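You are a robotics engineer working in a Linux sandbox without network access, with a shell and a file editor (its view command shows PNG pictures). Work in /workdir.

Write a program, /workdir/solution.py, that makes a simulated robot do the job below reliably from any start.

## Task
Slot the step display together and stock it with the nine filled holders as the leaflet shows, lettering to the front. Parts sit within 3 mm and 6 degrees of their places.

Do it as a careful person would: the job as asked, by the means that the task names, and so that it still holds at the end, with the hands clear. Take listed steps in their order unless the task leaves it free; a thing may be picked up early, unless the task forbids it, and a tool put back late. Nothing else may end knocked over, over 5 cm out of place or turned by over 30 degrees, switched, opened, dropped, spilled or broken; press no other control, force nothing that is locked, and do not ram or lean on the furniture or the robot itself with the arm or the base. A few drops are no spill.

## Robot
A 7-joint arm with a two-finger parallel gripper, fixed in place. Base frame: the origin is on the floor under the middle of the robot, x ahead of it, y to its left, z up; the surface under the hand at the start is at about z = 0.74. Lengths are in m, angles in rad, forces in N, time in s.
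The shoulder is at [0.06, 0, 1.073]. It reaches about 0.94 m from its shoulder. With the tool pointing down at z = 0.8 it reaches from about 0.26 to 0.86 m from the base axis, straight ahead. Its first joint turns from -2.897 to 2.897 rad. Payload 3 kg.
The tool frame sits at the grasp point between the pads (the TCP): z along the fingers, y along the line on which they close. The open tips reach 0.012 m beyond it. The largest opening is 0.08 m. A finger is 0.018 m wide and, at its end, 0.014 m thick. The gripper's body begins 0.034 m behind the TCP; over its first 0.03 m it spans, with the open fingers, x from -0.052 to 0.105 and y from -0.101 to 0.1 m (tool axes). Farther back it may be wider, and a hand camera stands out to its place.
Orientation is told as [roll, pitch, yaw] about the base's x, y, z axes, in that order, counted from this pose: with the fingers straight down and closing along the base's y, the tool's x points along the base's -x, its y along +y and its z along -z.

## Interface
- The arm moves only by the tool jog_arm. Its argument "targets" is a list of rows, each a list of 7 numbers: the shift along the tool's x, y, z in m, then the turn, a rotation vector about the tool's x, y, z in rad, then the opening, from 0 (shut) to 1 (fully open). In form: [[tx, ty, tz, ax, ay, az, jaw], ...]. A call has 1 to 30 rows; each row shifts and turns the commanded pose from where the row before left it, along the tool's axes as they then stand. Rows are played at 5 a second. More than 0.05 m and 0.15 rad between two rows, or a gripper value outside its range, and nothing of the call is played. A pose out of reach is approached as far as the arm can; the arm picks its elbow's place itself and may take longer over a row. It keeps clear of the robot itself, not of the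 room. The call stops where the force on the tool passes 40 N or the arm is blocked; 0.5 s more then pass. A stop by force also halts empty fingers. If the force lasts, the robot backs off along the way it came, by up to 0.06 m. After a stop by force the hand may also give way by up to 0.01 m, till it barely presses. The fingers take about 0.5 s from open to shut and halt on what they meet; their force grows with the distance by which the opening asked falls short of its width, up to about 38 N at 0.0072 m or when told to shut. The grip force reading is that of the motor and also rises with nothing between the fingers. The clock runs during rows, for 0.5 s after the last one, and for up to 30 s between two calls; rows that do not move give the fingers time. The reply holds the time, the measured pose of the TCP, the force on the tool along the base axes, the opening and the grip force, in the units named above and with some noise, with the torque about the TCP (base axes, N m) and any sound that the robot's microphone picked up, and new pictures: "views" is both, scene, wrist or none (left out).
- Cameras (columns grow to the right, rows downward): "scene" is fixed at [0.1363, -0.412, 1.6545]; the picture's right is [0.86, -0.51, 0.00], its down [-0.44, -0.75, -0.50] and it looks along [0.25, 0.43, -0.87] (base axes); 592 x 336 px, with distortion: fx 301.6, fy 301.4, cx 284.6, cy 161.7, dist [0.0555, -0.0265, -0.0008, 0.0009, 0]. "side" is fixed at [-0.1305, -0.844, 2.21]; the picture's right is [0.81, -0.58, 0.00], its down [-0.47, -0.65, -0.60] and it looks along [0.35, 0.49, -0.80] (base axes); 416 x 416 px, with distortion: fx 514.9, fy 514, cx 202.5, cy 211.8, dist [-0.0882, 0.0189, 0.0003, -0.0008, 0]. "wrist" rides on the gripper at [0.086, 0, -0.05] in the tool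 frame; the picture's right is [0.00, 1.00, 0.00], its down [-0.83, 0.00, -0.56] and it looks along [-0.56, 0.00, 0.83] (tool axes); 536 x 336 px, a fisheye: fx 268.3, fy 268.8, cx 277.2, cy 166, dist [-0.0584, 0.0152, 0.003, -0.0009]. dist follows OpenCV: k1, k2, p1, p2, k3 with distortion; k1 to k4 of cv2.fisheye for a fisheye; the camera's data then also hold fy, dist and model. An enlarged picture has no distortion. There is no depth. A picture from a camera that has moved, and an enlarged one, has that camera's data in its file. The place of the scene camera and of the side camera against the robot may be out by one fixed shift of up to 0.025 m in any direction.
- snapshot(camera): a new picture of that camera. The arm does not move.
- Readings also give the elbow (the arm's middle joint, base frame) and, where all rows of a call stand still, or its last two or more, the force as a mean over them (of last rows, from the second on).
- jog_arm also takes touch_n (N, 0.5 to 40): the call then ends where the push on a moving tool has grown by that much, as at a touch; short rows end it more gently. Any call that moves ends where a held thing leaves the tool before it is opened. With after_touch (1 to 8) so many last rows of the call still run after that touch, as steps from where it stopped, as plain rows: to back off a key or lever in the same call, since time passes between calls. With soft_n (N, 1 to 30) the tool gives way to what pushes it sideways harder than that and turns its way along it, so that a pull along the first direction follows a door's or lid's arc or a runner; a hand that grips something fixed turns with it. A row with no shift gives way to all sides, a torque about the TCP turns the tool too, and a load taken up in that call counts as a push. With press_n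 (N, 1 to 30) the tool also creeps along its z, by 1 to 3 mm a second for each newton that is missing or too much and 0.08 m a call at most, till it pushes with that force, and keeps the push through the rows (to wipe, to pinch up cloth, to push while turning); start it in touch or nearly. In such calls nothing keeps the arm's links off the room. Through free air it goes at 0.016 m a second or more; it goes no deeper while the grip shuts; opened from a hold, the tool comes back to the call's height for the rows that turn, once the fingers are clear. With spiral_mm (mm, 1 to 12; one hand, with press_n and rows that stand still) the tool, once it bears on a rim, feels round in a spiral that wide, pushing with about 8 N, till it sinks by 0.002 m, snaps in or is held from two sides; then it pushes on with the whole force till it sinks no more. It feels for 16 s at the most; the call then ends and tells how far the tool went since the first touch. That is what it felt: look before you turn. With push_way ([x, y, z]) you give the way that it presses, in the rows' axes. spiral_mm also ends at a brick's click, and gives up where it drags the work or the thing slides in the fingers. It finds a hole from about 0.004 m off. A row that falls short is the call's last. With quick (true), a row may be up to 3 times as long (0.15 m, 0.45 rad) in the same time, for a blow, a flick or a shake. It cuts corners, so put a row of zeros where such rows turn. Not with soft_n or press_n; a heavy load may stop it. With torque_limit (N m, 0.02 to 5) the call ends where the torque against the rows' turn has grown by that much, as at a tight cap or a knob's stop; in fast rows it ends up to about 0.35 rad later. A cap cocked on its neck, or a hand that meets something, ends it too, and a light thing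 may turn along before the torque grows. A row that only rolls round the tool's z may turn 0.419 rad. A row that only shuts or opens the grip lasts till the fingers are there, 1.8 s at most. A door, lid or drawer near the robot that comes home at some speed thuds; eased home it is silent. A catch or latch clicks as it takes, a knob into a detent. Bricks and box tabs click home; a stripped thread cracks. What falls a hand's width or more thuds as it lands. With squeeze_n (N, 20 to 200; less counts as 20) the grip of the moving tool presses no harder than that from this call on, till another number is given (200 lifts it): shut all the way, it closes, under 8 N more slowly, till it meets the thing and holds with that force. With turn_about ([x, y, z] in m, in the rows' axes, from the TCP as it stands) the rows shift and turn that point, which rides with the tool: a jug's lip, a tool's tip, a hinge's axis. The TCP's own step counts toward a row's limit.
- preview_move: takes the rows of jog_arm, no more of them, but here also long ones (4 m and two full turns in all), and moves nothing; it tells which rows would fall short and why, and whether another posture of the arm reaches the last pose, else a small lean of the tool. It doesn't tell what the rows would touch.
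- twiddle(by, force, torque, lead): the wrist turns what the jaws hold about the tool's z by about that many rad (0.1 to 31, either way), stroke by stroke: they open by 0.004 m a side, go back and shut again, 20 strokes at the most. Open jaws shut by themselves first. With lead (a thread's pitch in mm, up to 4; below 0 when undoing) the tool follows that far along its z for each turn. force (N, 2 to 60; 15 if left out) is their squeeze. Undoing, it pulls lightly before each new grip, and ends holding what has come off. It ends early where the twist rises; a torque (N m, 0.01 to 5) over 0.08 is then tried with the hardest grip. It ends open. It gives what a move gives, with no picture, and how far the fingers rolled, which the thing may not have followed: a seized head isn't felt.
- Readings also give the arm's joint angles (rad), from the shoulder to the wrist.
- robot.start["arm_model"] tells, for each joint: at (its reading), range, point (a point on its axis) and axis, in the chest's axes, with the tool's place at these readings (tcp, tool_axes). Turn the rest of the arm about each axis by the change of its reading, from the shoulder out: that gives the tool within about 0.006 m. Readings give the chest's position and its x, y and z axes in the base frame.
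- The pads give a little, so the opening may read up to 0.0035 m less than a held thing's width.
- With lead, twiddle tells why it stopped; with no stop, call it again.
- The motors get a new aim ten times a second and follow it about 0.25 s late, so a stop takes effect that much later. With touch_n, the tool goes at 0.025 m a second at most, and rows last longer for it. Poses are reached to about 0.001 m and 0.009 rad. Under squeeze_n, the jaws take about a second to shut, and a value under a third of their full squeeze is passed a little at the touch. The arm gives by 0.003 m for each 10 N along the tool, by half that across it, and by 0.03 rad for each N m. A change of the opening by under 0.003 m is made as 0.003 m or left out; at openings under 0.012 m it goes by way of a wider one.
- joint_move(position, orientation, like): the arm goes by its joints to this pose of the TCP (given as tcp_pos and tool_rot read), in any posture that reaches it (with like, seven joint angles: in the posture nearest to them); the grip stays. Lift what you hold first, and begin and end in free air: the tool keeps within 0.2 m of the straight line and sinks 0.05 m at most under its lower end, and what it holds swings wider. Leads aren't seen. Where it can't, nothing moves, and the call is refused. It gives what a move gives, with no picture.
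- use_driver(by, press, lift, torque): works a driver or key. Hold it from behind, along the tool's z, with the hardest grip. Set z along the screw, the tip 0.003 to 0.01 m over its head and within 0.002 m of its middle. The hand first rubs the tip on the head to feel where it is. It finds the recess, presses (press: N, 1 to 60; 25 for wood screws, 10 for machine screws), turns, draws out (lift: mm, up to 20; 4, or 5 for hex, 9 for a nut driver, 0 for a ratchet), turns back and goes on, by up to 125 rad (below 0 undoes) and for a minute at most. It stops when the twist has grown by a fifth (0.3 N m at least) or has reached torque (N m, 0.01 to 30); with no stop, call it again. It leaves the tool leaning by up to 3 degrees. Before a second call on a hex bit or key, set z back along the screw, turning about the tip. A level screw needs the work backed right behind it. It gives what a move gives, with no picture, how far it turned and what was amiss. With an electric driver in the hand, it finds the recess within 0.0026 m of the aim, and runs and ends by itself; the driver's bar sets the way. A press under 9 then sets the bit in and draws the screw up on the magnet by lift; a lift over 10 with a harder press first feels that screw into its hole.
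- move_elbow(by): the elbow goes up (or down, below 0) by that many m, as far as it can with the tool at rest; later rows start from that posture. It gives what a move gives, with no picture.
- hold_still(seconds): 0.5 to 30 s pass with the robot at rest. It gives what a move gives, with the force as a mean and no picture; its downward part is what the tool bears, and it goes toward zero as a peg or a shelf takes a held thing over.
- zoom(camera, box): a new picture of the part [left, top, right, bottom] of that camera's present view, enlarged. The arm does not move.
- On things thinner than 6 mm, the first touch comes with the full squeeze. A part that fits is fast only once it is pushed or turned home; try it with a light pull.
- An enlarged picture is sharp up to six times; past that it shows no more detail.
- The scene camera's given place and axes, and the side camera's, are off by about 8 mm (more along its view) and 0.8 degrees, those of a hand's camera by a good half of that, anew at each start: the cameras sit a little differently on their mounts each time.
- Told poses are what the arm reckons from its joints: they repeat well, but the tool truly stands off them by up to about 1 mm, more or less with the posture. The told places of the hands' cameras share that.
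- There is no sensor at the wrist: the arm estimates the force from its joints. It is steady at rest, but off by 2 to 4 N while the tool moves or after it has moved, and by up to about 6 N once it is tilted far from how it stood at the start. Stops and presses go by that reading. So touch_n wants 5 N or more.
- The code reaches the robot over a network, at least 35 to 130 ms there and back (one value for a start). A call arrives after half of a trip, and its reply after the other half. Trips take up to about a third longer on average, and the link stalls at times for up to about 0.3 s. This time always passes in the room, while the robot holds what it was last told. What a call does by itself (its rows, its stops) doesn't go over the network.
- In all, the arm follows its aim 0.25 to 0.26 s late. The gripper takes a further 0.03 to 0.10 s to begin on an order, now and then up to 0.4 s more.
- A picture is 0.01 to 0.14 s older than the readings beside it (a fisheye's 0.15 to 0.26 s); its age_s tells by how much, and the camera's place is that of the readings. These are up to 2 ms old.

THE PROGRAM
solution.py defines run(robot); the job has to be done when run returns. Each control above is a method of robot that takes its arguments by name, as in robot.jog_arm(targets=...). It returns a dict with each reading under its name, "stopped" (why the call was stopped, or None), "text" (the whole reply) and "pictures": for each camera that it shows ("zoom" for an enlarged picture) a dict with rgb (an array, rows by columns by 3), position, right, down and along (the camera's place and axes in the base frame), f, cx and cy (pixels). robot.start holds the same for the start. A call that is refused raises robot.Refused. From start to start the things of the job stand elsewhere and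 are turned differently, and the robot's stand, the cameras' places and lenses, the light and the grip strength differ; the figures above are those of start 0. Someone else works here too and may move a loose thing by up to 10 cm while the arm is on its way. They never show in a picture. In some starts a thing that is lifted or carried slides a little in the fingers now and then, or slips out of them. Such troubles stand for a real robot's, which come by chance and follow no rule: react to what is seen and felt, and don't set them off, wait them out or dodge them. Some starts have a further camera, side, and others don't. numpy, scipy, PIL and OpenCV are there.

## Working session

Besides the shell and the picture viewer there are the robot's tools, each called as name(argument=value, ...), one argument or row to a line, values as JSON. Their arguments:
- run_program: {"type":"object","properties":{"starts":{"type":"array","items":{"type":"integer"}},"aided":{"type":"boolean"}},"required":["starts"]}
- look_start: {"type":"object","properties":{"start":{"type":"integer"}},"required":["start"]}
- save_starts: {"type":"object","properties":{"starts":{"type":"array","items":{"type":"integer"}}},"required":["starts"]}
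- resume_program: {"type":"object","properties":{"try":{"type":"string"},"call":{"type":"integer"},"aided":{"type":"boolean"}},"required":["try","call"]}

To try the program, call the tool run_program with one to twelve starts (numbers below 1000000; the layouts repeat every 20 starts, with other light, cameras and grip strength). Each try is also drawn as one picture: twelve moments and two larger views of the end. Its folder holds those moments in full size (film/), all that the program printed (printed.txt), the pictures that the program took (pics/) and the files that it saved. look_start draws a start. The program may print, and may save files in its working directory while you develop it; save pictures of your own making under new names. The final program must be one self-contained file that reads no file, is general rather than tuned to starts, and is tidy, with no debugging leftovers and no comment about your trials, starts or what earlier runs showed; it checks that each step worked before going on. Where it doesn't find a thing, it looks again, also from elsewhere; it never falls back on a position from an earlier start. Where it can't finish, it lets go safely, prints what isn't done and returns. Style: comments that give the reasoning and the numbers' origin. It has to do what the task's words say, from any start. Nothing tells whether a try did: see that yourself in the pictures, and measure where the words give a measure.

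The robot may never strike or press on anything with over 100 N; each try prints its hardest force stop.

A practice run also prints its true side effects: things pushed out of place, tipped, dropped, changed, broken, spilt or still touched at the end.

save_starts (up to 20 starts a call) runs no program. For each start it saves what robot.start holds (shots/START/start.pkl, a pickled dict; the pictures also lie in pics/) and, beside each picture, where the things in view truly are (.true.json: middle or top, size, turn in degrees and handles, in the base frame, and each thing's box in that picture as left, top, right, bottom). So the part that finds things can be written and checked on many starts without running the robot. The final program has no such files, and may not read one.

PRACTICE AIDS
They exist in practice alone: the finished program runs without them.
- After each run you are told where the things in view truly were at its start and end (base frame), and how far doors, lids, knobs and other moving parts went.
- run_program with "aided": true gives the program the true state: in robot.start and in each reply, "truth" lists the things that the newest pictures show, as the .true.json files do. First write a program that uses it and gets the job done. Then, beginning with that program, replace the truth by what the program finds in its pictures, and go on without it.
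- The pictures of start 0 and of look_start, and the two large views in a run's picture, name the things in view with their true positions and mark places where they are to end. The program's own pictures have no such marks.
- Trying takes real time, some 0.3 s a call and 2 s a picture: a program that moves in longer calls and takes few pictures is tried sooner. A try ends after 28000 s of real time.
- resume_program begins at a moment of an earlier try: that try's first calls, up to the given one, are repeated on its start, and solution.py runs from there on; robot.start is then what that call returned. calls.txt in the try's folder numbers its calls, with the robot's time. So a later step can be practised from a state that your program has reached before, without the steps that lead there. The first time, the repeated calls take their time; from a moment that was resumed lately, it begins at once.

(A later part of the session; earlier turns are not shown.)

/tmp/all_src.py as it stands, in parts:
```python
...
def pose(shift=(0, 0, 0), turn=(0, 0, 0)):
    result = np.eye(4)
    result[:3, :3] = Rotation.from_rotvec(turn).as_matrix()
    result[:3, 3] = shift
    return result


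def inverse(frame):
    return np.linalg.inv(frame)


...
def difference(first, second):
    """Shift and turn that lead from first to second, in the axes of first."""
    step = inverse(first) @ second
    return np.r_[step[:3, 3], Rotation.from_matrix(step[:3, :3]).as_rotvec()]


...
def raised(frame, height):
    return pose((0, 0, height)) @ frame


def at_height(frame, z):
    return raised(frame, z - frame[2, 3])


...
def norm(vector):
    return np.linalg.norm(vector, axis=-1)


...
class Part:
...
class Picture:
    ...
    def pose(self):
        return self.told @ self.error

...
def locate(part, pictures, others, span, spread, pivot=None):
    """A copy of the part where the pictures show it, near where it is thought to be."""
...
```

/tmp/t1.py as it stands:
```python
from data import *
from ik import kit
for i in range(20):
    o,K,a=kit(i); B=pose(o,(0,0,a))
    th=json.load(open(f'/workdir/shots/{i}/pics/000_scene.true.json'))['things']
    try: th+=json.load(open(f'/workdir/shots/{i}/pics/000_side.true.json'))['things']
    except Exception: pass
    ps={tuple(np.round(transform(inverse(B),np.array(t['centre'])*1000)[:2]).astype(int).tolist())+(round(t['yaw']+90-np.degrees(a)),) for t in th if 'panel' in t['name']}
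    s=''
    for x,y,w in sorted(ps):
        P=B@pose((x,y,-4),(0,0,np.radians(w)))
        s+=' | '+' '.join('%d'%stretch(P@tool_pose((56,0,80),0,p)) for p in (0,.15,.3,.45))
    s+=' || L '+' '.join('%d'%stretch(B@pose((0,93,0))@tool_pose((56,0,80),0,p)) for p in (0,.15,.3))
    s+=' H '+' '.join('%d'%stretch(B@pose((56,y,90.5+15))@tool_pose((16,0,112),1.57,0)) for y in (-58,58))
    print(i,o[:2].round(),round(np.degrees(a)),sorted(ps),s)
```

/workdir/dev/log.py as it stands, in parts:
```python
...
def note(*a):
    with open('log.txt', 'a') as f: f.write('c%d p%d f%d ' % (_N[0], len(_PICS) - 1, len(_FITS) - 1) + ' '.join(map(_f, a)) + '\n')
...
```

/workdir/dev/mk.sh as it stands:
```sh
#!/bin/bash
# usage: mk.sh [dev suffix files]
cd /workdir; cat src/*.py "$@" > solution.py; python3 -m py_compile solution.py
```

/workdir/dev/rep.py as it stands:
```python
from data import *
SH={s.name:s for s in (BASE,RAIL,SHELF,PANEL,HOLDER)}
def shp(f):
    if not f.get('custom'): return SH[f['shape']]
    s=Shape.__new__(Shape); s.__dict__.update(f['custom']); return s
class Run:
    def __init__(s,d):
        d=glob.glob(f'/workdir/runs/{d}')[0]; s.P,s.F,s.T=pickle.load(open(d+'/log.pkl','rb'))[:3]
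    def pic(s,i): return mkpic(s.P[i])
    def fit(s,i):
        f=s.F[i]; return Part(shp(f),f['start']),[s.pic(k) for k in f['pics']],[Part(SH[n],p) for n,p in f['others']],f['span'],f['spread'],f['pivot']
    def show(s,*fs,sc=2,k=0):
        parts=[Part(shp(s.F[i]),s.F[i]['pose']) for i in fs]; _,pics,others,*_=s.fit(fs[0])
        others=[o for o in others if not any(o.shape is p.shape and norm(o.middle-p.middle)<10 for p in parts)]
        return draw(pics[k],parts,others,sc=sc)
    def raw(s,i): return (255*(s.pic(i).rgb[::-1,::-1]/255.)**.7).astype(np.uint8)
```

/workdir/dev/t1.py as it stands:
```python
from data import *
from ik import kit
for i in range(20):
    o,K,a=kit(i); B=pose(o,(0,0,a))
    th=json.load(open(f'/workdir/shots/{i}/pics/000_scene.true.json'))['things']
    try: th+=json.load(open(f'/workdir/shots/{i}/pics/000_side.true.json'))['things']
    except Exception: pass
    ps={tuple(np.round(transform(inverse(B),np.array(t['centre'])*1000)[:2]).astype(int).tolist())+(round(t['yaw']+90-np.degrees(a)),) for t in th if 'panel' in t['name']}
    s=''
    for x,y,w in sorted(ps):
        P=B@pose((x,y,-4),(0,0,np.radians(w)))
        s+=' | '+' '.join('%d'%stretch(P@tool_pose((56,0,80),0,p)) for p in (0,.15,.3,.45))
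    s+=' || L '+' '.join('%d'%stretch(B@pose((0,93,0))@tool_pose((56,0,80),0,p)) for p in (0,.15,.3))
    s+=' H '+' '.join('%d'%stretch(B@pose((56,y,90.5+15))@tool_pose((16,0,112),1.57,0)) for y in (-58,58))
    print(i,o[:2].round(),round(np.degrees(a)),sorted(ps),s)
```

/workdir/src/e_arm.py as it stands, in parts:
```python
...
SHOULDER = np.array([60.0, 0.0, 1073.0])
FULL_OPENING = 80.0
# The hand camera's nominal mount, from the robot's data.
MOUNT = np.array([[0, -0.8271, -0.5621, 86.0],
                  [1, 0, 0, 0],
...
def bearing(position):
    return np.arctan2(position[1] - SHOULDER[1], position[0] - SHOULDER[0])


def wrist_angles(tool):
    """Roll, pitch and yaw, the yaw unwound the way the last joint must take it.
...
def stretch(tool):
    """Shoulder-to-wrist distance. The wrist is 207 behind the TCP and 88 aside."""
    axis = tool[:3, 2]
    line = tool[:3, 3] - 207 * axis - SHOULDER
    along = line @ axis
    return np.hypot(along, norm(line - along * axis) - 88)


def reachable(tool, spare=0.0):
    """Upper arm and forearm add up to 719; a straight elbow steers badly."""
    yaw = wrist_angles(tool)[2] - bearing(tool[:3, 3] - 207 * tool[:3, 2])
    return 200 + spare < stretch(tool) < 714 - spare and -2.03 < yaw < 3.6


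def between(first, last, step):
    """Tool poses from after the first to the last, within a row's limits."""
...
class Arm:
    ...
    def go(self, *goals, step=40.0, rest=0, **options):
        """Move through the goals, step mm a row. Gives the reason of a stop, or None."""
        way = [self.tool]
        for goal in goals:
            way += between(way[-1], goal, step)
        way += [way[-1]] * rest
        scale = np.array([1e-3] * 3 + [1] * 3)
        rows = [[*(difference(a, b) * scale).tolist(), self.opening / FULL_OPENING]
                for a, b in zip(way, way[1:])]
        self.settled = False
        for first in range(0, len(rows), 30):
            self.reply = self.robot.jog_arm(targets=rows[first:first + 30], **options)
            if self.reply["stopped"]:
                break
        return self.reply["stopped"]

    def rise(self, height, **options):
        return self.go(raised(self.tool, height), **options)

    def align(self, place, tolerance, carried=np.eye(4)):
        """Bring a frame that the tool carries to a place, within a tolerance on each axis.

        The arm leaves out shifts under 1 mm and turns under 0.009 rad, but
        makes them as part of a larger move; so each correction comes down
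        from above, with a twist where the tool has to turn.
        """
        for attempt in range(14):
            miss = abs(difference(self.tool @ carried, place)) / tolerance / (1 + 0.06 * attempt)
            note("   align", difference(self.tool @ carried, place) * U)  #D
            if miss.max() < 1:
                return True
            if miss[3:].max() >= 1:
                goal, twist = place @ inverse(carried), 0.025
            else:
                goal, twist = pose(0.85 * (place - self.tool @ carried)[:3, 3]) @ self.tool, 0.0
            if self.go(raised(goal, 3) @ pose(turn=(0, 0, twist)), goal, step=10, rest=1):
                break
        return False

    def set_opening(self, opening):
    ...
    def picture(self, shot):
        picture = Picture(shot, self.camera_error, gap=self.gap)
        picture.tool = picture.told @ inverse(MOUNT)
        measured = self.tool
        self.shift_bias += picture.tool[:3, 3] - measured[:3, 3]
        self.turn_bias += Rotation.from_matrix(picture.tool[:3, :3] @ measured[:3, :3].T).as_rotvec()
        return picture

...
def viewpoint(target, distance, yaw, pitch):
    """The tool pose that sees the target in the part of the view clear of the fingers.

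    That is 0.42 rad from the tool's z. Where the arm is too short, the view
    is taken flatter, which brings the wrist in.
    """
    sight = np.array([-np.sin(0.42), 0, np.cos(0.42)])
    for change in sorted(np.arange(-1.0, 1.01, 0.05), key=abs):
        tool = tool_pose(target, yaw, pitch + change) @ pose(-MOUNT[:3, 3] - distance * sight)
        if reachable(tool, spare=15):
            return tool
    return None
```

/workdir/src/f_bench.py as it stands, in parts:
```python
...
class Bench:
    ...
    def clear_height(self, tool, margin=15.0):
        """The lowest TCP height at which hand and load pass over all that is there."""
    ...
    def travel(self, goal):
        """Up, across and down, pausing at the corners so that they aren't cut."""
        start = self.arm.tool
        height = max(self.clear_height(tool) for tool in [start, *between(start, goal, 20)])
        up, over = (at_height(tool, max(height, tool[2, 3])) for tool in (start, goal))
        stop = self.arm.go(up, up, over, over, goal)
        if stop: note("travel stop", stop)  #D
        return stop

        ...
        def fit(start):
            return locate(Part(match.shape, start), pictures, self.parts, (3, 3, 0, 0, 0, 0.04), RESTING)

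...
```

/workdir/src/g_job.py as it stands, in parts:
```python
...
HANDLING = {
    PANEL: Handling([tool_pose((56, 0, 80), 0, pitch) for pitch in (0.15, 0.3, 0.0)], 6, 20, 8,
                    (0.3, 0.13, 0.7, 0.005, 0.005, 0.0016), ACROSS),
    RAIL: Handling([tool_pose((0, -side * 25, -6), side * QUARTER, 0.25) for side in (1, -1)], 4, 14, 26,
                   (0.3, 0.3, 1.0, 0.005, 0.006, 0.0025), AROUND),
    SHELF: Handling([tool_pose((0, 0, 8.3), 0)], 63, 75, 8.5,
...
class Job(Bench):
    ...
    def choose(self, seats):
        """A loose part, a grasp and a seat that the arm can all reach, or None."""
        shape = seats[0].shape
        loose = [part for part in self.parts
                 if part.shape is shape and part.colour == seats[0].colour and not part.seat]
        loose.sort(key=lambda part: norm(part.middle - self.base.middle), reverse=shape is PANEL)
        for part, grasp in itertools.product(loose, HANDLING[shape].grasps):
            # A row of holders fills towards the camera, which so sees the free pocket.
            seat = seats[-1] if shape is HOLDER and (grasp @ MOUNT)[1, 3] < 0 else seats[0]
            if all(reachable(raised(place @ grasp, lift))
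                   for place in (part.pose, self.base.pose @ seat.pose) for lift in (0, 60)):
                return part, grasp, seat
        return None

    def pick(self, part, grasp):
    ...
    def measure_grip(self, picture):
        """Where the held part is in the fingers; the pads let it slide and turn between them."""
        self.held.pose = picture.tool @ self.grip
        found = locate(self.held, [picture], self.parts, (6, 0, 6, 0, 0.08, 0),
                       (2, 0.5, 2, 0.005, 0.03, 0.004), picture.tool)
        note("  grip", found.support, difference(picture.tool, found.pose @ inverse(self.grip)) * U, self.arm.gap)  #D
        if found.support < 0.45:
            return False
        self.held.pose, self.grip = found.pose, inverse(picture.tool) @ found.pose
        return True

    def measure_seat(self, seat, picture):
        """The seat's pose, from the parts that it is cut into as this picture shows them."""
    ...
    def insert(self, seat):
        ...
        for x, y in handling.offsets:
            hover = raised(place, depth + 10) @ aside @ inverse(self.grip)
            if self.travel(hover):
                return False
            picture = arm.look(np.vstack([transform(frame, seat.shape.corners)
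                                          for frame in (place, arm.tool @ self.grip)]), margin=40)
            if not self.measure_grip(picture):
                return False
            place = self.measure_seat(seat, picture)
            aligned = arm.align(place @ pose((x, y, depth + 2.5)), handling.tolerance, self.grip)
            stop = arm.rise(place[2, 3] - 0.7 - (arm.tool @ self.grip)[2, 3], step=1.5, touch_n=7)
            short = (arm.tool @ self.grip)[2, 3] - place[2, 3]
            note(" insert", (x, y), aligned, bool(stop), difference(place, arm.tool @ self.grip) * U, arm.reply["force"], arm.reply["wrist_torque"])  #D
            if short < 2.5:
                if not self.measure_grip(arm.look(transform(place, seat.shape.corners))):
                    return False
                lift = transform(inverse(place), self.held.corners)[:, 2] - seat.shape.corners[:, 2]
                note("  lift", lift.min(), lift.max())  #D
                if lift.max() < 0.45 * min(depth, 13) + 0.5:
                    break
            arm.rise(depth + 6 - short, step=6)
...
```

```bash
cd /workdir && rm -f dev/t1.py; cat dev/fine.py; ls runs/01[012]_start0; for r in 010 011 012; do echo $r; sed -n '/^def run/,$p' runs/${r}_start0/solution.py | tail -n 22 | cut -c1-200 | tail -12; done; head -50 runs/012_start0/log.txt 2>/dev/null | cut -c1-170
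```

```text
def run(robot):
    arm=Arm(robot); G=tool_pose((600,-60,1000),0,0.15); rng=np.random.default_rng(0); out=[]
    arm.go(G,rest=3)
    for tag,off,amp,ramp in (('z',[0,0,3],1,0),('xyz',[3,3,3],1,0),('xyz same',[3,3,3],0,0),('rot same',[0,0,3],0,30)):
        for k in range(12):
            g=pose(amp*rng.uniform(-1,1,3)*[1,1,0])@G
            arm.go(pose(off)@g@pose(turn=(0,0,ramp/1000)),g,step=10,rest=3); a=arm.glance().tool
            note(tag,g[:3,3]-G[:3,3],a[:3,3]-G[:3,3],a[:3,3]-g[:3,3],difference(g,a)[3:]*1000)
    for k in range(12):
        g=G@pose(turn=(0,0,k/1000))
        arm.go(pose(off)@g@pose(turn=(0,0,.03)),g,step=10,rest=3); a=arm.glance().tool
        note('yawramp',k,a[:3,3]-g[:3,3],difference(G,a)[3:]*1000)
runs/010_start0:
calls.txt
film
film.png
log.txt
pics
printed.txt
solution.py

runs/011_start0:
calls.txt
film
film.png
log.txt
pics
printed.txt
solution.py

runs/012_start0:
calls.txt
film
film.png
log.txt
pics
printed.txt
solution.py
010
    arm=Arm(robot); G=tool_pose((600,-60,1000),0,0.15)
    def rec(tag,c): note(tag,c,difference(G,arm.tool)*U,(np.array(arm.reply['joint angles'])-q0)*1000)
    arm.go(G,rest=3); arm.glance(); q0=np.array(arm.reply['joint angles']); rec('start',0)
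    for k in range(5): arm.reply=robot.hold_still(seconds=1.0); rec('hold',k)
    def cyc(tag,c,v):
        a=nudged(G,np.array(v)/U); arm.go(raised(a,3),a,step=3,rest=3); rec(tag,c)
    for k in range(4): cyc('same',k,[0]*6)
    ramp=list(range(1,9))+list(range(7,-1,-1))
    for k in ramp: cyc('yaw',1.5*k,[0,0,0,0,0,1.5*k])
    for k in ramp: cyc('pitch',1.5*k,[0,0,0,0,1.5*k,0])
    for k in ramp: cyc('y',.15*k,[0,.15*k,0,0,0,0])
    for k in range(1,12): arm.go(raised(G,-1.5*k),step=1.5); rec('down',1.5*k)
011
    except Exception: note(_tb.format_exc()); print(_tb.format_exc()[-600:])
    note('real time', _tm.time() - t)
    _pk.dump((_PICS, _FITS, _TRUTH), open('log.pkl', 'wb'))
def run(robot):
    arm=Arm(robot); G=tool_pose((600,-60,1000),0,0.15); rng=np.random.default_rng(0); out=[]
    arm.go(G,rest=3)
    for tag,off in (('z',[0,0,-3,0,0,0]),('z+pitch',[0,0,-3,0,40,0]),('z+yaw',[0,0,-3,0,0,40]),('all',[4,4,-4,40,40,40])):
        for k in range(9):
            g=nudged(G,rng.uniform(-1,1,6)*[1,1,1,.008,.008,.008])
            arm.go(nudged(g,np.array(off)/U),g,step=10,rest=3); a=arm.glance().tool; r=arm.reply['tool_rot']
            arm.go(raised(g,-3),step=1.5,rest=3); b=arm.glance().tool
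            note(tag,difference(g,a)*U,difference(raised(a,-3),b)*U,np.degrees(wrist_angles(g)),np.degrees(wrist_angles(a)),g[:3,3],a[:3,3])
012
def run(robot):
    arm=Arm(robot); G=tool_pose((600,-60,1000),0,0.15); rng=np.random.default_rng(0); out=[]
    arm.go(G,rest=3)
    for tag,off,amp,ramp in (('z',[0,0,3],1,0),('xyz',[3,3,3],1,0),('xyz same',[3,3,3],0,0),('rot same',[0,0,3],0,30)):
        for k in range(12):
            g=pose(amp*rng.uniform(-1,1,3)*[1,1,0])@G
            arm.go(pose(off)@g@pose(turn=(0,0,ramp/1000)),g,step=10,rest=3); a=arm.glance().tool
            note(tag,g[:3,3]-G[:3,3],a[:3,3]-G[:3,3],a[:3,3]-g[:3,3],difference(g,a)[3:]*1000)
    for k in range(12):
        g=G@pose(turn=(0,0,k/1000))
        arm.go(pose(off)@g@pose(turn=(0,0,.03)),g,step=10,rest=3); a=arm.glance().tool
        note('yawramp',k,a[:3,3]-g[:3,3],difference(G,a)[3:]*1000)
c0 p1 f-1 z [0.27 -0.46 0.00] [0.14 0.03 -0.22] [-0.14 0.49 -0.22] [-1.02 0.39 -2.05]
c0 p2 f-1 z [-0.97 0.63 0.00] [-0.97 0.61 0.38] [0.00 -0.02 0.38] [-1.11 0.43 -1.80]
c0 p3 f-1 z [0.21 0.46 0.00] [0.03 0.93 -0.22] [-0.18 0.47 -0.22] [-0.89 0.43 -2.11]
c0 p4 f-1 z [0.87 0.63 0.00] [0.86 0.44 0.11] [-0.01 -0.20 0.11] [-0.95 0.07 -2.19]
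c0 p5 f-1 z [0.71 -0.93 0.00] [0.15 -0.56 -0.00] [-0.56 0.37 -0.00] [-1.19 0.16 -2.06]
c0 p6 f-1 z [-0.65 0.73 0.00] [-0.96 0.55 -0.22] [-0.32 -0.18 -0.22] [-1.07 0.39 -2.23]
c0 p7 f-1 z [-0.40 -0.15 0.00] [-0.46 0.36 -0.52] [-0.06 0.51 -0.52] [-1.07 0.39 -2.35]
c0 p8 f-1 z [-0.75 0.34 0.00] [-1.07 0.65 -0.43] [-0.32 0.31 -0.43] [-1.04 0.52 -2.27]
c0 p9 f-1 z [0.23 -0.23 0.00] [-0.17 0.43 -0.13] [-0.40 0.66 -0.13] [-0.65 0.52 -2.29]
c0 p10 f-1 z [0.96 0.37 0.00] [0.13 0.73 -0.43] [-0.83 0.35 -0.43] [-0.66 0.52 -2.24]
c0 p11 f-1 z [0.38 -0.22 0.00] [-0.48 -0.07 -0.24] [-0.86 0.15 -0.24] [-0.65 0.65 -2.29]
c0 p12 f-1 z [0.44 0.05 0.00] [0.02 0.63 -0.54] [-0.42 0.57 -0.54] [-0.66 0.65 -2.24]
c0 p13 f-1 xyz [-0.03 0.78 0.00] [-0.57 0.85 -0.42] [-0.54 0.07 -0.42] [-1.01 0.43 -2.31]
c0 p14 f-1 xyz [-0.28 0.14 0.00] [-1.05 0.03 -0.40] [-0.77 -0.11 -0.40] [-0.98 0.21 -2.14]
c0 p15 f-1 xyz [0.19 -0.32 0.00] [-0.47 -0.16 -0.32] [-0.66 0.16 -0.32] [-0.82 0.43 -2.26]
c0 p16 f-1 xyz [0.78 -0.55 0.00] [0.83 -0.46 -0.42] [0.05 0.08 -0.42] [-0.95 0.43 -2.19]
c0 p17 f-1 xyz [-0.83 0.67 0.00] [-0.96 0.73 -0.02] [-0.13 0.07 -0.02] [-0.91 0.39 -2.18]
c0 p18 f-1 xyz [-0.52 0.75 0.00] [-0.87 0.93 -0.03] [-0.35 0.18 -0.03] [-0.91 0.52 -2.18]
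c0 p19 f-1 xyz [-0.33 -0.70 0.00] [-0.34 -0.34 0.21] [-0.01 0.36 0.21] [-1.29 -0.02 -2.33]
c0 p20 f-1 xyz [0.59 -0.54 0.00] [-0.25 -0.14 0.20] [-0.84 0.40 0.20] [-1.29 0.12 -2.33]
c0 p21 f-1 xyz [-0.19 -0.60 0.00] [-0.54 -0.05 -0.09] [-0.35 0.56 -0.09] [-1.31 -0.02 -2.17]
c0 p22 f-1 xyz [0.16 -0.40 0.00] [-0.25 0.03 -0.20] [-0.41 0.43 -0.20] [-0.79 0.16 -2.18]
c0 p23 f-1 xyz [-0.60 0.88 0.00] [-1.25 1.24 -0.20] [-0.65 0.35 -0.20] [-0.90 0.21 -2.23]
c0 p24 f-1 xyz [-0.79 0.26 0.00] [-1.15 1.03 -0.00] [-0.36 0.78 -0.00] [-0.98 0.21 -2.14]
c0 p25 f-1 xyz same [0.00 0.00 0.00] [-0.57 0.23 -0.32] [-0.57 0.23 -0.32] [-0.93 0.43 -2.14]
c0 p26 f-1 xyz same [0.00 0.00 0.00] [-0.36 0.03 -0.21] [-0.36 0.03 -0.21] [-0.93 0.30 -2.14]
c0 p27 f-1 xyz same [0.00 0.00 0.00] [-0.36 0.13 -0.21] [-0.36 0.13 -0.21] [-0.93 0.30 -2.14]
c0 p28 f-1 xyz same [0.00 0.00 0.00] [-0.05 -0.45 -0.40] [-0.05 -0.45 -0.40] [-1.06 0.16 -2.25]
c0 p29 f-1 xyz same [0.00 0.00 0.00] [0.05 -0.15 -0.10] [0.05 -0.15 -0.10] [-1.06 0.16 -2.25]
c0 p30 f-1 xyz same [0.00 0.00 0.00] [-0.26 0.39 0.29] [-0.26 0.39 0.29] [-0.91 0.30 -1.63]
c0 p31 f-1 xyz same [0.00 0.00 0.00] [-0.26 0.20 0.19] [-0.26 0.20 0.19] [-0.89 0.34 -1.79]
c0 p32 f-1 xyz same [0.00 0.00 0.00] [0.24 0.29 -0.01] [0.24 0.29 -0.01] [-0.88 0.30 -1.67]
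c0 p33 f-1 xyz same [0.00 0.00 0.00] [-0.26 0.50 -0.11] [-0.26 0.50 -0.11] [-0.92 0.30 -1.75]
c0 p34 f-1 xyz same [0.00 0.00 0.00] [0.14 -0.11 0.09] [0.14 -0.11 0.09] [-0.87 0.30 -1.72]
c0 p35 f-1 xyz same [0.00 0.00 0.00] [-0.06 -0.11 0.49] [-0.06 -0.11 0.49] [-0.88 0.30 -1.67]
c0 p36 f-1 xyz same [0.00 0.00 0.00] [-0.16 0.39 0.39] [-0.16 0.39 0.39] [-0.97 0.30 -1.59]
c0 p37 f-1 rot same [0.00 0.00 0.00] [-0.35 0.27 -0.20] [-0.35 0.27 -0.20] [-1.51 0.21 2.43]
c0 p38 f-1 rot same [0.00 0.00 0.00] [-0.41 0.12 0.25] [-0.41 0.12 0.25] [-1.57 -0.51 3.02]
c0 p39 f-1 rot same [0.00 0.00 0.00] [-0.51 0.07 0.05] [-0.51 0.07 0.05] [-1.70 -0.51 3.62]
c0 p40 f-1 rot same [0.00 0.00 0.00] [-0.56 -0.08 -0.48] [-0.56 -0.08 -0.48] [-1.76 -1.36 4.33]
c0 p41 f-1 rot same [0.00 0.00 0.00] [-0.62 0.20 -0.14] [-0.62 0.20 -0.14] [-0.78 -1.85 -3.07]
c0 p42 f-1 rot same [0.00 0.00 0.00] [-0.70 0.08 -0.31] [-0.70 0.08 -0.31] [-0.99 -2.25 -1.55]
c0 p43 f-1 rot same [0.00 0.00 0.00] [-0.54 0.43 -0.67] [-0.54 0.43 -0.67] [0.88 -1.58 -1.97]
c0 p44 f-1 rot same [0.00 0.00 0.00] [-0.73 0.17 -0.15] [-0.73 0.17 -0.15] [0.08 -1.78 2.61]
c0 p45 f-1 rot same [0.00 0.00 0.00] [-0.71 0.17 -0.33] [-0.71 0.17 -0.33] [-0.02 -2.03 1.48]
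c0 p46 f-1 rot same [0.00 0.00 0.00] [-0.55 0.09 -0.45] [-0.55 0.09 -0.45] [-0.21 -3.01 0.26]
c0 p47 f-1 rot same [0.00 0.00 0.00] [-0.42 0.15 -0.12] [-0.42 0.15 -0.12] [-0.25 -3.46 1.90]
c0 p48 f-1 rot same [0.00 0.00 0.00] [-0.49 0.14 -0.38] [-0.49 0.14 -0.38] [-0.27 -4.00 3.20]
c0 p49 f-1 yawramp 0 [-0.63 0.22 -0.55] [5.97 -1.71 3.33]
c0 p50 f-1 yawramp 1 [-0.22 0.07 -0.04] [1.02 4.50 4.41]
```

```bash
cd /workdir && grep -E " align| insert| down|==" runs/013_start3/log.txt | cut -d' ' -f4- | cut -c1-110 | head -90
```

```text
== right side panel 58.70
   align [-0.59 -0.84 10.37 4.45 3.18 6.08]
   align [-0.17 -0.17 1.44 4.45 3.18 6.08]
   align [-0.11 -0.26 0.33 4.45 3.18 6.08]
 down False [0.65 -0.86 0.04 4.45 3.18 6.08] [-1.00 0.20 1.70]
   align [0.49 -14.17 -6.62 -3.90 -0.52 5.57]
   align [0.45 -0.31 0.43 -5.87 -0.55 -3.13]
   align [0.09 0.66 -0.15 7.96 1.54 -4.21]
   align [0.31 -0.13 -0.57 -3.87 -7.52 3.59]
   align [-0.51 0.60 0.53 2.99 6.51 -1.46]
   align [-0.21 -0.81 -0.35 -3.91 1.47 -0.43]
   align [0.11 -0.50 0.00 -3.91 2.47 -0.43]
   align [-0.19 -0.10 0.50 -3.91 2.47 -0.43]
 insert [0 0] True False [0.31 -0.09 0.16 3.91 -1.47 0.43] [0.70 -0.30 2.00] [-0.11 -0.03 -0.05]
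== left side panel 114.80
   align [-0.52 -0.57 10.04 2.72 1.09 8.43]
   align [0.28 -0.41 0.06 -8.87 -0.88 -7.40]
 down False [-0.20 0.29 -0.73 -8.87 -0.88 -7.40] [0.00 -0.30 1.90]
   align [-1.34 14.43 -7.08 3.24 11.48 4.74]
   align [0.07 0.68 -0.12 5.18 -2.52 -2.56]
   align [-0.79 -0.65 -0.10 -7.67 -0.50 4.43]
   align [0.43 -0.01 -0.05 1.22 0.47 -4.95]
   align [0.03 -0.07 0.25 1.23 0.48 5.05]
   align [-0.38 0.27 0.17 -0.76 4.47 -3.65]
   align [0.65 0.95 0.14 0.24 -8.53 -3.78]
   align [-0.76 -1.26 0.03 1.24 5.48 3.05]
   align [0.07 0.63 -0.22 -0.75 -2.52 2.36]
   align [0.37 -0.57 0.38 -0.75 -2.52 2.36]
   align [0.07 0.73 -0.22 -0.75 -2.52 2.36]
   align [-0.13 -0.07 0.08 -0.75 -2.52 2.36]
 insert [0 0] True False [0.39 0.07 0.31 0.75 0.52 -2.36] [0.50 -0.20 4.70] [-0.05 -0.03 0.03]
== front rail 151.00
   align [-1.99 0.35 10.23 -3.88 2.25 7.25]
   align [-0.44 -0.17 -0.42 3.83 -2.76 0.47]
 down False [-0.73 -0.07 -0.08 4.32 -2.76 -1.47] [2.60 -0.30 2.20]
   align [-0.10 -1.04 -9.02 -7.21 0.79 6.22]
   align [0.58 -0.16 0.46 3.80 -2.08 -2.02]
   align [0.19 0.24 0.06 3.80 -2.08 -2.02]
 insert [0 0] True False [0.13 0.32 0.07 5.20 2.13 2.02] [1.80 -0.80 3.20] [0.26 0.12 -0.18]
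== middle rail 178.80
   align [-2.27 -0.32 9.88 -0.80 0.11 4.50]
   align [-0.50 0.65 1.35 -0.80 0.11 4.50]
   align [-0.23 0.55 0.70 -0.80 0.11 4.50]
   align [0.16 -0.55 -0.02 -0.80 0.11 4.50]
   align [0.21 -0.55 -0.22 -0.80 0.11 4.50]
   align [-0.32 0.25 -0.15 -0.80 0.11 4.50]
 down False [0.23 0.75 0.09 -0.80 0.11 4.50] [2.30 -0.10 1.80]
   align [1.55 0.27 -7.64 8.83 5.77 0.75]
   align [-0.39 0.27 -0.22 -2.15 -0.09 1.22]
   align [-0.29 0.27 0.38 -2.15 -0.09 1.22]
 insert [0 0] True False [0.08 -0.37 0.11 2.15 0.09 -1.22] [2.30 0.70 1.60] [-0.21 0.26 0.05]
== back rail 206.90
   align [-1.94 0.17 10.63 2.22 3.80 6.03]
   align [-0.56 0.88 1.80 2.22 3.80 6.03]
   align [-0.04 -0.62 0.18 2.22 3.80 6.03]
   align [0.03 -0.52 -0.11 2.22 3.80 6.03]
   align [0.29 0.28 0.47 2.22 3.80 6.03]
 down False [-0.19 0.48 -0.07 1.74 3.80 7.97] [2.40 0.00 1.30]
   align [0.61 0.13 -7.53 10.85 4.09 -0.81]
   align [-0.05 0.52 -0.36 1.86 1.14 4.91]
   align [-0.39 0.06 -0.34 -5.08 -4.75 -2.69]
   align [0.00 -0.53 0.27 -5.08 -4.75 -2.69]
   align [0.01 0.47 -0.04 -5.08 -4.75 -2.69]
   align [0.71 -0.03 0.07 -5.08 -4.75 -2.69]
   align [-0.60 -0.43 0.26 -5.08 -4.75 -2.69]
   align [0.41 0.67 -0.14 -5.08 -4.75 -2.69]
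   align [-0.49 -0.14 -0.74 -5.08 -4.75 -2.69]
   align [-0.10 -0.53 0.37 -5.08 -4.75 -2.69]
   align [0.50 -0.13 0.27 -5.08 -4.75 -2.69]
   align [-0.30 0.47 0.56 -5.08 -4.75 -2.69]
 insert [0 0] True False [-0.03 -0.39 0.46 2.10 2.79 3.15] [2.30 0.00 2.40] [-0.13 0.20 -0.06]
== back shelf 245.40
   align [0.77 0.40 11.58 0.20 0.84 3.12]
   align [-0.21 -0.08 1.67 0.20 0.84 3.12]
   align [-0.01 0.12 0.57 0.20 0.84 3.12]
 down False [-0.21 -0.28 -0.23 0.20 0.84 3.12] [0.30 0.00 2.10]
   align [-1.32 0.05 -7.19 0.54 3.03 -0.07]
   align [-0.50 0.36 -0.69 0.54 3.03 -0.07]
   align [0.30 -0.44 -0.59 0.54 3.03 -0.07]
   align [-0.40 0.46 0.51 0.54 3.03 -0.07]
   align [-0.10 -0.04 -0.39 0.54 3.03 -0.07]
 insert [0 0] True False [0.20 0.24 0.29 -0.54 -3.03 0.07] [1.10 -0.30 1.80] [0.11 0.04 0.17]
== middle shelf 274.00
   align [-0.01 0.24 10.76 -1.38 1.33 3.27]
   align [0.50 -0.36 1.56 -1.38 1.33 3.27]
   align [-0.10 0.54 -0.24 -1.38 1.33 3.27]
   align [0.30 -0.66 -0.34 -1.38 1.33 3.27]
   align [-0.40 0.14 0.96 -1.38 1.33 3.27]
 down False [0.10 0.24 -0.04 0.62 1.33 3.27] [0.80 0.30 0.80]
   align [2.45 -0.94 -3.14 -6.71 130.61 3.13]
```

```bash
cd /workdir && python3 - <<'E'
import re
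p='src/e_arm.py'; s=open(p).read()
s=s.replace('''def reachable(tool, spare=0.0):
    """Upper arm and forearm add up to 719; a straight elbow steers badly."""
    yaw = wrist_angles(tool)[2] - bearing(tool[:3, 3] - 207 * tool[:3, 2])
    return 200 + spare < stretch(tool) < 714 - spare and -2.03 < yaw < 3.6
''','''def strain(tool):
    """0 for a comfortable pose, 1 at a limit of the arm.

    Upper arm and forearm add up to 719, and a straight elbow steers badly.
    """
    yaw = wrist_angles(tool)[2] - bearing(tool[:3, 3] - 207 * tool[:3, 2])
    return max(0.0, (stretch(tool) - EASY_STRETCH) / 26, (230 - stretch(tool)) / 30, (abs(yaw - 0.785) - 2.75) / 0.2)


def drawn_in(tool, limit):
    """The pose moved level towards the shoulder until the stretch is within the limit."""
    inward = -pose(turn=(0, 0, bearing(tool[:3, 3])))[:3, 0]
    for _ in range(3):
        tool = pose(inward * max(stretch(tool) - limit, 0)) @ tool
    return tool
''')
s=s.replace('FULL_OPENING = 80.0\n','FULL_OPENING = 80.0\nEASY_STRETCH = 690.0\n')
s=s.replace("self.opening / FULL_OPENING]","min(self.opening / FULL_OPENING, 1.0)]")
s=s.replace('''            if self.reply["stopped"]:
                break
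        return self.reply["stopped"]
''','''            if self.reply["stopped"]:
                return self.reply["stopped"]
            if "out of reach" in self.reply["text"]:
                return "out of reach"
        return None
''')
s=s.replace('''        for attempt in range(14):
            miss = abs(difference(self.tool @ carried, place)) / tolerance / (1 + 0.06 * attempt)
            note("   align", difference(self.tool @ carried, place) * U)  #D
            if miss.max() < 1:
                return True
            if miss[3:].max() >= 1:
                goal, twist = place @ inverse(carried), 0.025
            else:
                goal, twist = pose(0.85 * (place - self.tool @ carried)[:3, 3]) @ self.tool, 0.0
            if self.go(raised(goal, 3) @ pose(turn=(0, 0, twist)), goal, step=10, rest=1):
                break
        return False
''','''        for attempt in range(30):
            miss = difference(self.tool @ carried, place)
            wide = abs(miss) > np.array(tolerance) * (1 + 0.05 * attempt)
            note("   align", miss * U)  #D
            if not wide.any():
                return True
            # Half of a small miss is the chance of the last landing.
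            shift, turn = (part * (0.5 if norm(part) < least else 1.0)
                           for part, least in ((miss[:3], 1.5), (miss[3:], 0.012)))
            turning = wide[3:].any()
            goal = self.tool @ carried @ pose(shift, turn * turning) @ inverse(carried)
            if self.go(raised(goal, 3) @ pose(turn=(0, 0, 0.025 * turning)), goal, step=10, rest=1):
                break
        return False
''')
s=s.replace("if reachable(tool, spare=15):","if strain(tool) < 0.35:")
open(p,'w').write(s)

p='src/f_bench.py'; s=open(p).read()
s=s.replace('''        height = max(self.clear_height(tool) for tool in [start, *between(start, goal, 20)])
        up, over = (at_height(tool, max(height, tool[2, 3])) for tool in (start, goal))
        stop = self.arm.go(up, up, over, over, goal)
''','''        limit = max(stretch(start), stretch(goal), EASY_STRETCH)
        height = max(self.clear_height(drawn_in(tool, limit)) for tool in [start, *between(start, goal, 20)])
        up, over = (at_height(tool, max(height, tool[2, 3])) for tool in (start, goal))
        limit = max(stretch(up), stretch(over), EASY_STRETCH)
        stop = self.arm.go(up, up, *(drawn_in(tool, limit) for tool in between(up, over, 36)), over, goal)
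''')
open(p,'w').write(s)

p='src/g_job.py'; s=open(p).read()
s=s.replace('''        for part, grasp in itertools.product(loose, HANDLING[shape].grasps):
''','''        options = []
        for part, grasp in itertools.product(loose, HANDLING[shape].grasps):
''')
s=s.replace('''            if all(reachable(raised(place @ grasp, lift))
                   for place in (part.pose, self.base.pose @ seat.pose) for lift in (0, 60)):
                return part, grasp, seat
        return None
''','''            effort = max(strain(raised(place @ grasp, lift))
                         for place in (part.pose, self.base.pose @ seat.pose) for lift in (0, 60))
            if effort < 1:
                options.append((loose.index(part) + effort, (part, grasp, seat)))
        return min(options, key=lambda option: option[0])[1] if options else None
''')
s=s.replace("for pitch in (0.15, 0.3, 0.0)]","for pitch in (0.15, 0.3, 0.0, 0.45)]")
s=s.replace('''        note("  grip", found.support,''','''        if found.support < 0.58:
            note("  grip first", found.support)  #D
            others = [part for part in self.parts if part is not self.held]
            fits = [locate(Part(self.held.shape, picture.tool @ pose(turn=(0, swing, 0)) @ self.grip), [picture], others,
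                           (14, 0, 14, 0, 0.08, 0), (6, 0.5, 6, 0.005, 0.1, 0.004), picture.tool)
                    for swing in np.linspace(-0.6, 0.6, 9)]
            found = max([found, *fits], key=lambda fit: fit.support)
        note("  grip", found.support,''')
s=s.replace('''        if found.support < 0.45:
            return False
        self.held.pose''','''        if found.support < 0.52:
            return False
        self.held.pose''')
s=s.replace('''            place = self.measure_seat(seat, picture)
''','''            place = self.measure_seat(seat, picture)
            if norm(difference(hover, raised(place, depth + 10) @ aside @ inverse(self.grip)) * (1, 1, 1, 50, 50, 50)) > 5:
                note("  SLID")  #D
                continue
''')
open(p,'w').write(s)
E
cd dev && cat > /tmp/t2.py <<'E'
from rep import *
import time
r=Run('013_start3'); part,pics,others,span,spread,pivot=r.fit(87); picture=pics[0]; grip=inverse(picture.tool)@part.pose
t=time.time()
for swing in np.linspace(-.6,.6,9):
    f=locate(Part(part.shape,picture.tool@pose(turn=(0,swing,0))@grip),pics,others,(14,0,14,0,.08,0),(6,.5,6,.005,.1,.004),picture.tool)
    print(round(swing,2),round(f.support,2),difference(part.pose,f.pose)*U)
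print(time.time()-t)
for n,T in r.T:
    if n in (38,39,40):
        for t in T:
            if 'shelf' in t['name'] and t['centre'][2]>.77: print(n,{k:v for k,v in t.items() if k not in('box','name')})
print(picture.tool[:3,3],part.middle)
E
PYTHONPATH=. python3 /tmp/t2.py
```

```text
Traceback (most recent call last):
  File "/tmp/t2.py", line 1, in <module>
    from rep import *
  File "/workdir/dev/rep.py", line 1, in <module>
    from data import *
  File "/workdir/dev/data.py", line 2, in <module>
    import numpy as np, cv2
ModuleNotFoundError: No module named 'cv2'
```

```bash
cd /workdir && printf '#!/bin/bash\ncd /workdir/dev; PYTHONPATH=$PYTHONPATH:/workdir/dev python3 "$@"\n' > dev/py && chmod +x dev/py && dev/py /tmp/t2.py
```

```text
-0.6 0.69 [  -1.29   -0.49   -3.7     2.34 -436.31   -3.04]
-0.45 0.69 [  -1.3    -0.49   -3.7     2.35 -435.47   -3.2 ]
-0.3 0.69 [  -1.3    -0.5    -3.7     2.4  -434.74   -3.18]
-0.15 0.51 [  -2.56   -0.19   -6.3     2.71 -160.71   -0.94]
0.0 0.51 [  -3.35   -0.03   -5.53    3.49 -149.03   -0.64]
0.15 0.38 [-3.79 -0.19 -7.64  2.57 46.72 -2.03]
0.3 0.4 [  0.15  -0.13 -14.23   2.06 401.25  -1.34]
0.45 0.53 [  6.32   0.07  16.3    3.24 472.15   0.08]
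0.6 0.39 [ -2.42   0.23 -15.5    3.06 524.83  -0.08]
2.575284481048584
38 {'centre': [0.65, 0.035, 0.848], 'size': [0.212, 0.054, 0.009], 'yaw': -90.0, 'tilt': 0, 'foot_top_z': [0.844, 0.853]}
38 {'centre': [0.65, 0.035, 0.848], 'size': [0.212, 0.054, 0.009], 'yaw': -90.0, 'tilt': 0, 'foot_top_z': [0.844, 0.853]}
38 {'centre': [0.65, 0.035, 0.848], 'size': [0.212, 0.054, 0.009], 'yaw': -90.0, 'tilt': 0, 'foot_top_z': [0.844, 0.853]}
39 {'centre': [0.65, 0.035, 0.848], 'size': [0.212, 0.054, 0.009], 'yaw': -90.0, 'tilt': 0, 'foot_top_z': [0.844, 0.853]}
39 {'centre': [0.65, 0.035, 0.848], 'size': [0.212, 0.054, 0.009], 'yaw': -90.0, 'tilt': 0, 'foot_top_z': [0.844, 0.853]}
39 {'centre': [0.65, 0.035, 0.848], 'size': [0.212, 0.054, 0.009], 'yaw': -90.0, 'tilt': 0, 'foot_top_z': [0.844, 0.853]}
39 {'centre': [0.65, 0.035, 0.848], 'size': [0.212, 0.054, 0.009], 'yaw': -90.0, 'tilt': 0, 'foot_top_z': [0.844, 0.853]}
39 {'centre': [0.65, 0.035, 0.848], 'size': [0.212, 0.054, 0.009], 'yaw': -90.0, 'tilt': 0, 'foot_top_z': [0.844, 0.853]}
39 {'centre': [0.65, 0.035, 0.848], 'size': [0.212, 0.054, 0.009], 'yaw': -90.0, 'tilt': 0, 'foot_top_z': [0.844, 0.853]}
39 {'centre': [0.479, 0.301, 0.778], 'size': [0.212, 0.054, 0.009], 'yaw': -90.0, 'tilt': 0, 'foot_top_z': [0.774, 0.783]}
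39 {'centre': [0.65, 0.035, 0.848], 'size': [0.212, 0.054, 0.009], 'yaw': -90.0, 'tilt': 0, 'foot_top_z': [0.844, 0.853]}
39 {'centre': [0.596, 0.034, 0.837], 'size': [0.212, 0.054, 0.009], 'yaw': -90.0, 'tilt': 24, 'foot_top_z': [0.822, 0.852]}
39 {'centre': [0.65, 0.034, 0.848], 'size': [0.212, 0.054, 0.009], 'yaw': -90.0, 'tilt': 0, 'foot_top_z': [0.844, 0.853]}
39 {'centre': [0.596, 0.035, 0.836], 'size': [0.212, 0.054, 0.009], 'yaw': -90.0, 'tilt': 25, 'foot_top_z': [0.82, 0.852]}
39 {'centre': [0.65, 0.035, 0.848], 'size': [0.212, 0.054, 0.009], 'yaw': -90.0, 'tilt': 0, 'foot_top_z': [0.844, 0.853]}
39 {'centre': [0.596, 0.035, 0.836], 'size': [0.212, 0.054, 0.009], 'yaw': -90.0, 'tilt': 25, 'foot_top_z': [0.82, 0.852]}
39 {'centre': [0.65, 0.035, 0.848], 'size': [0.212, 0.054, 0.009], 'yaw': -90.0, 'tilt': 0, 'foot_top_z': [0.844, 0.853]}
39 {'centre': [0.596, 0.035, 0.836], 'size': [0.212, 0.054, 0.009], 'yaw': -90.0, 'tilt': 25, 'foot_top_z': [0.82, 0.852]}
39 {'centre': [0.65, 0.035, 0.848], 'size': [0.212, 0.054, 0.009], 'yaw': -90.0, 'tilt': 0, 'foot_top_z': [0.844, 0.853]}
40 {'centre': [0.596, 0.034, 0.833], 'size': [0.212, 0.054, 0.009], 'yaw': -90.0, 'tilt': 17, 'foot_top_z': [0.82, 0.845]}
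40 {'centre': [0.652, 0.034, 0.849], 'size': [0.212, 0.054, 0.009], 'yaw': -90.0, 'tilt': 1, 'foot_top_z': [0.844, 0.853]}
40 {'centre': [0.598, 0.033, 0.834], 'size': [0.212, 0.054, 0.009], 'yaw': -90.0, 'tilt': 16, 'foot_top_z': [0.822, 0.846]}
40 {'centre': [0.653, 0.034, 0.849], 'size': [0.212, 0.054, 0.009], 'yaw': -90.0, 'tilt': 1, 'foot_top_z': [0.844, 0.854]}
40 {'centre': [0.598, 0.034, 0.833], 'size': [0.212, 0.054, 0.009], 'yaw': -90.0, 'tilt': 15, 'foot_top_z': [0.821, 0.845]}
40 {'centre': [0.653, 0.034, 0.849], 'size': [0.212, 0.054, 0.009], 'yaw': -90.0, 'tilt': 1, 'foot_top_z': [0.844, 0.854]}
40 {'centre': [0.599, 0.034, 0.833], 'size': [0.212, 0.054, 0.009], 'yaw': -90.0, 'tilt': 15, 'foot_top_z': [0.821, 0.845]}
40 {'centre': [0.654, 0.034, 0.849], 'size': [0.212, 0.054, 0.009], 'yaw': -90.0, 'tilt': 1, 'foot_top_z': [0.844, 0.854]}
40 {'centre': [0.599, 0.033, 0.832], 'size': [0.212, 0.054, 0.009], 'yaw': -90.0, 'tilt': 15, 'foot_top_z': [0.821, 0.844]}
40 {'centre': [0.654, 0.034, 0.849], 'size': [0.212, 0.054, 0.009], 'yaw': -90.0, 'tilt': 1, 'foot_top_z': [0.844, 0.854]}
40 {'centre': [0.599, 0.034, 0.832], 'size': [0.212, 0.054, 0.009], 'yaw': -90.0, 'tilt': 15, 'foot_top_z': [0.821, 0.844]}
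40 {'centre': [0.654, 0.034, 0.849], 'size': [0.212, 0.054, 0.009], 'yaw': -90.0, 'tilt': 1, 'foot_top_z': [0.844, 0.854]}
40 {'centre': [0.599, 0.034, 0.833], 'size': [0.212, 0.054, 0.009], 'yaw': -90.0, 'tilt': 15, 'foot_top_z': [0.821, 0.845]}
40 {'centre': [0.654, 0.034, 0.849], 'size': [0.212, 0.054, 0.009], 'yaw': -90.0, 'tilt': 1, 'foot_top_z': [0.844, 0.854]}
40 {'centre': [0.599, 0.033, 0.833], 'size': [0.212, 0.054, 0.009], 'yaw': -90.0, 'tilt': 15, 'foot_top_z': [0.821, 0.845]}
40 {'centre': [0.654, 0.033, 0.849], 'size': [0.212, 0.054, 0.009], 'yaw': -90.0, 'tilt': 1, 'foot_top_z': [0.844, 0.854]}
40 {'centre': [0.598, 0.034, 0.833], 'size': [0.212, 0.054, 0.009], 'yaw': -90.0, 'tilt': 15, 'foot_top_z': [0.821, 0.845]}
40 {'centre': [0.653, 0.035, 0.849], 'size': [0.212, 0.054, 0.009], 'yaw': -90.0, 'tilt': 0, 'foot_top_z': [0.844, 0.853]}
40 {'centre': [0.598, 0.033, 0.834], 'size': [0.212, 0.054, 0.009], 'yaw': -90.0, 'tilt': 15, 'foot_top_z': [0.821, 0.846]}
40 {'centre': [0.654, 0.034, 0.849], 'size': [0.212, 0.054, 0.009], 'yaw': -90.0, 'tilt': 0, 'foot_top_z': [0.844, 0.853]}
40 {'centre': [0.598, 0.034, 0.833], 'size': [0.212, 0.054, 0.009], 'yaw': -90.0, 'tilt': 15, 'foot_top_z': [0.821, 0.845]}
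40 {'centre': [0.654, 0.035, 0.849], 'size': [0.212, 0.054, 0.009], 'yaw': -90.0, 'tilt': 0, 'foot_top_z': [0.844, 0.853]}
40 {'centre': [0.598, 0.033, 0.833], 'size': [0.212, 0.054, 0.009], 'yaw': -90.0, 'tilt': 15, 'foot_top_z': [0.821, 0.845]}
40 {'centre': [0.654, 0.034, 0.849], 'size': [0.212, 0.054, 0.009], 'yaw': -90.0, 'tilt': 0, 'foot_top_z': [0.844, 0.853]}
40 {'centre': [0.599, 0.034, 0.833], 'size': [0.212, 0.054, 0.009], 'yaw': -90.0, 'tilt': 15, 'foot_top_z': [0.821, 0.845]}
40 {'centre': [0.654, 0.034, 0.849], 'size': [0.212, 0.054, 0.009], 'yaw': -90.0, 'tilt': 1, 'foot_top_z': [0.844, 0.854]}
40 {'centre': [0.598, 0.034, 0.831], 'size': [0.212, 0.054, 0.009], 'yaw': -90.0, 'tilt': 14, 'foot_top_z': [0.82, 0.843]}
40 {'centre': [0.653, 0.035, 0.848], 'size': [0.212, 0.054, 0.009], 'yaw': -90.0, 'tilt': 0, 'foot_top_z': [0.844, 0.853]}
40 {'centre': [0.598, 0.034, 0.836], 'size': [0.212, 0.054, 0.009], 'yaw': -90.0, 'tilt': 15, 'foot_top_z': [0.824, 0.848]}
40 {'centre': [0.654, 0.034, 0.849], 'size': [0.212, 0.054, 0.009], 'yaw': -90.0, 'tilt': 0, 'foot_top_z': [0.844, 0.853]}
40 {'centre': [0.599, 0.034, 0.841], 'size': [0.212, 0.054, 0.009], 'yaw': -90.0, 'tilt': 17, 'foot_top_z': [0.828, 0.853]}
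40 {'centre': [0.653, 0.034, 0.848], 'size': [0.212, 0.054, 0.009], 'yaw': -90.0, 'tilt': 0, 'foot_top_z': [0.844, 0.853]}
40 {'centre': [0.599, 0.034, 0.841], 'size': [0.212, 0.054, 0.009], 'yaw': -90.0, 'tilt': 17, 'foot_top_z': [0.828, 0.853]}
40 {'centre': [0.653, 0.034, 0.848], 'size': [0.212, 0.054, 0.009], 'yaw': -90.0, 'tilt': 0, 'foot_top_z': [0.844, 0.853]}
40 {'centre': [0.599, 0.034, 0.841], 'size': [0.212, 0.054, 0.009], 'yaw': -90.0, 'tilt': 17, 'foot_top_z': [0.828, 0.853]}
40 {'centre': [0.653, 0.034, 0.848], 'size': [0.212, 0.054, 0.009], 'yaw': -90.0, 'tilt': 0, 'foot_top_z': [0.844, 0.853]}
[594.85  34.32 850.8 ] [594.85  34.6  838.24]
```

```bash
cd /workdir && sed -i 's/if found.support < 0.52:/if found.support < 0.55:/' src/g_job.py && dev/mk.sh dev/log.py
```

```text
(no output)
```

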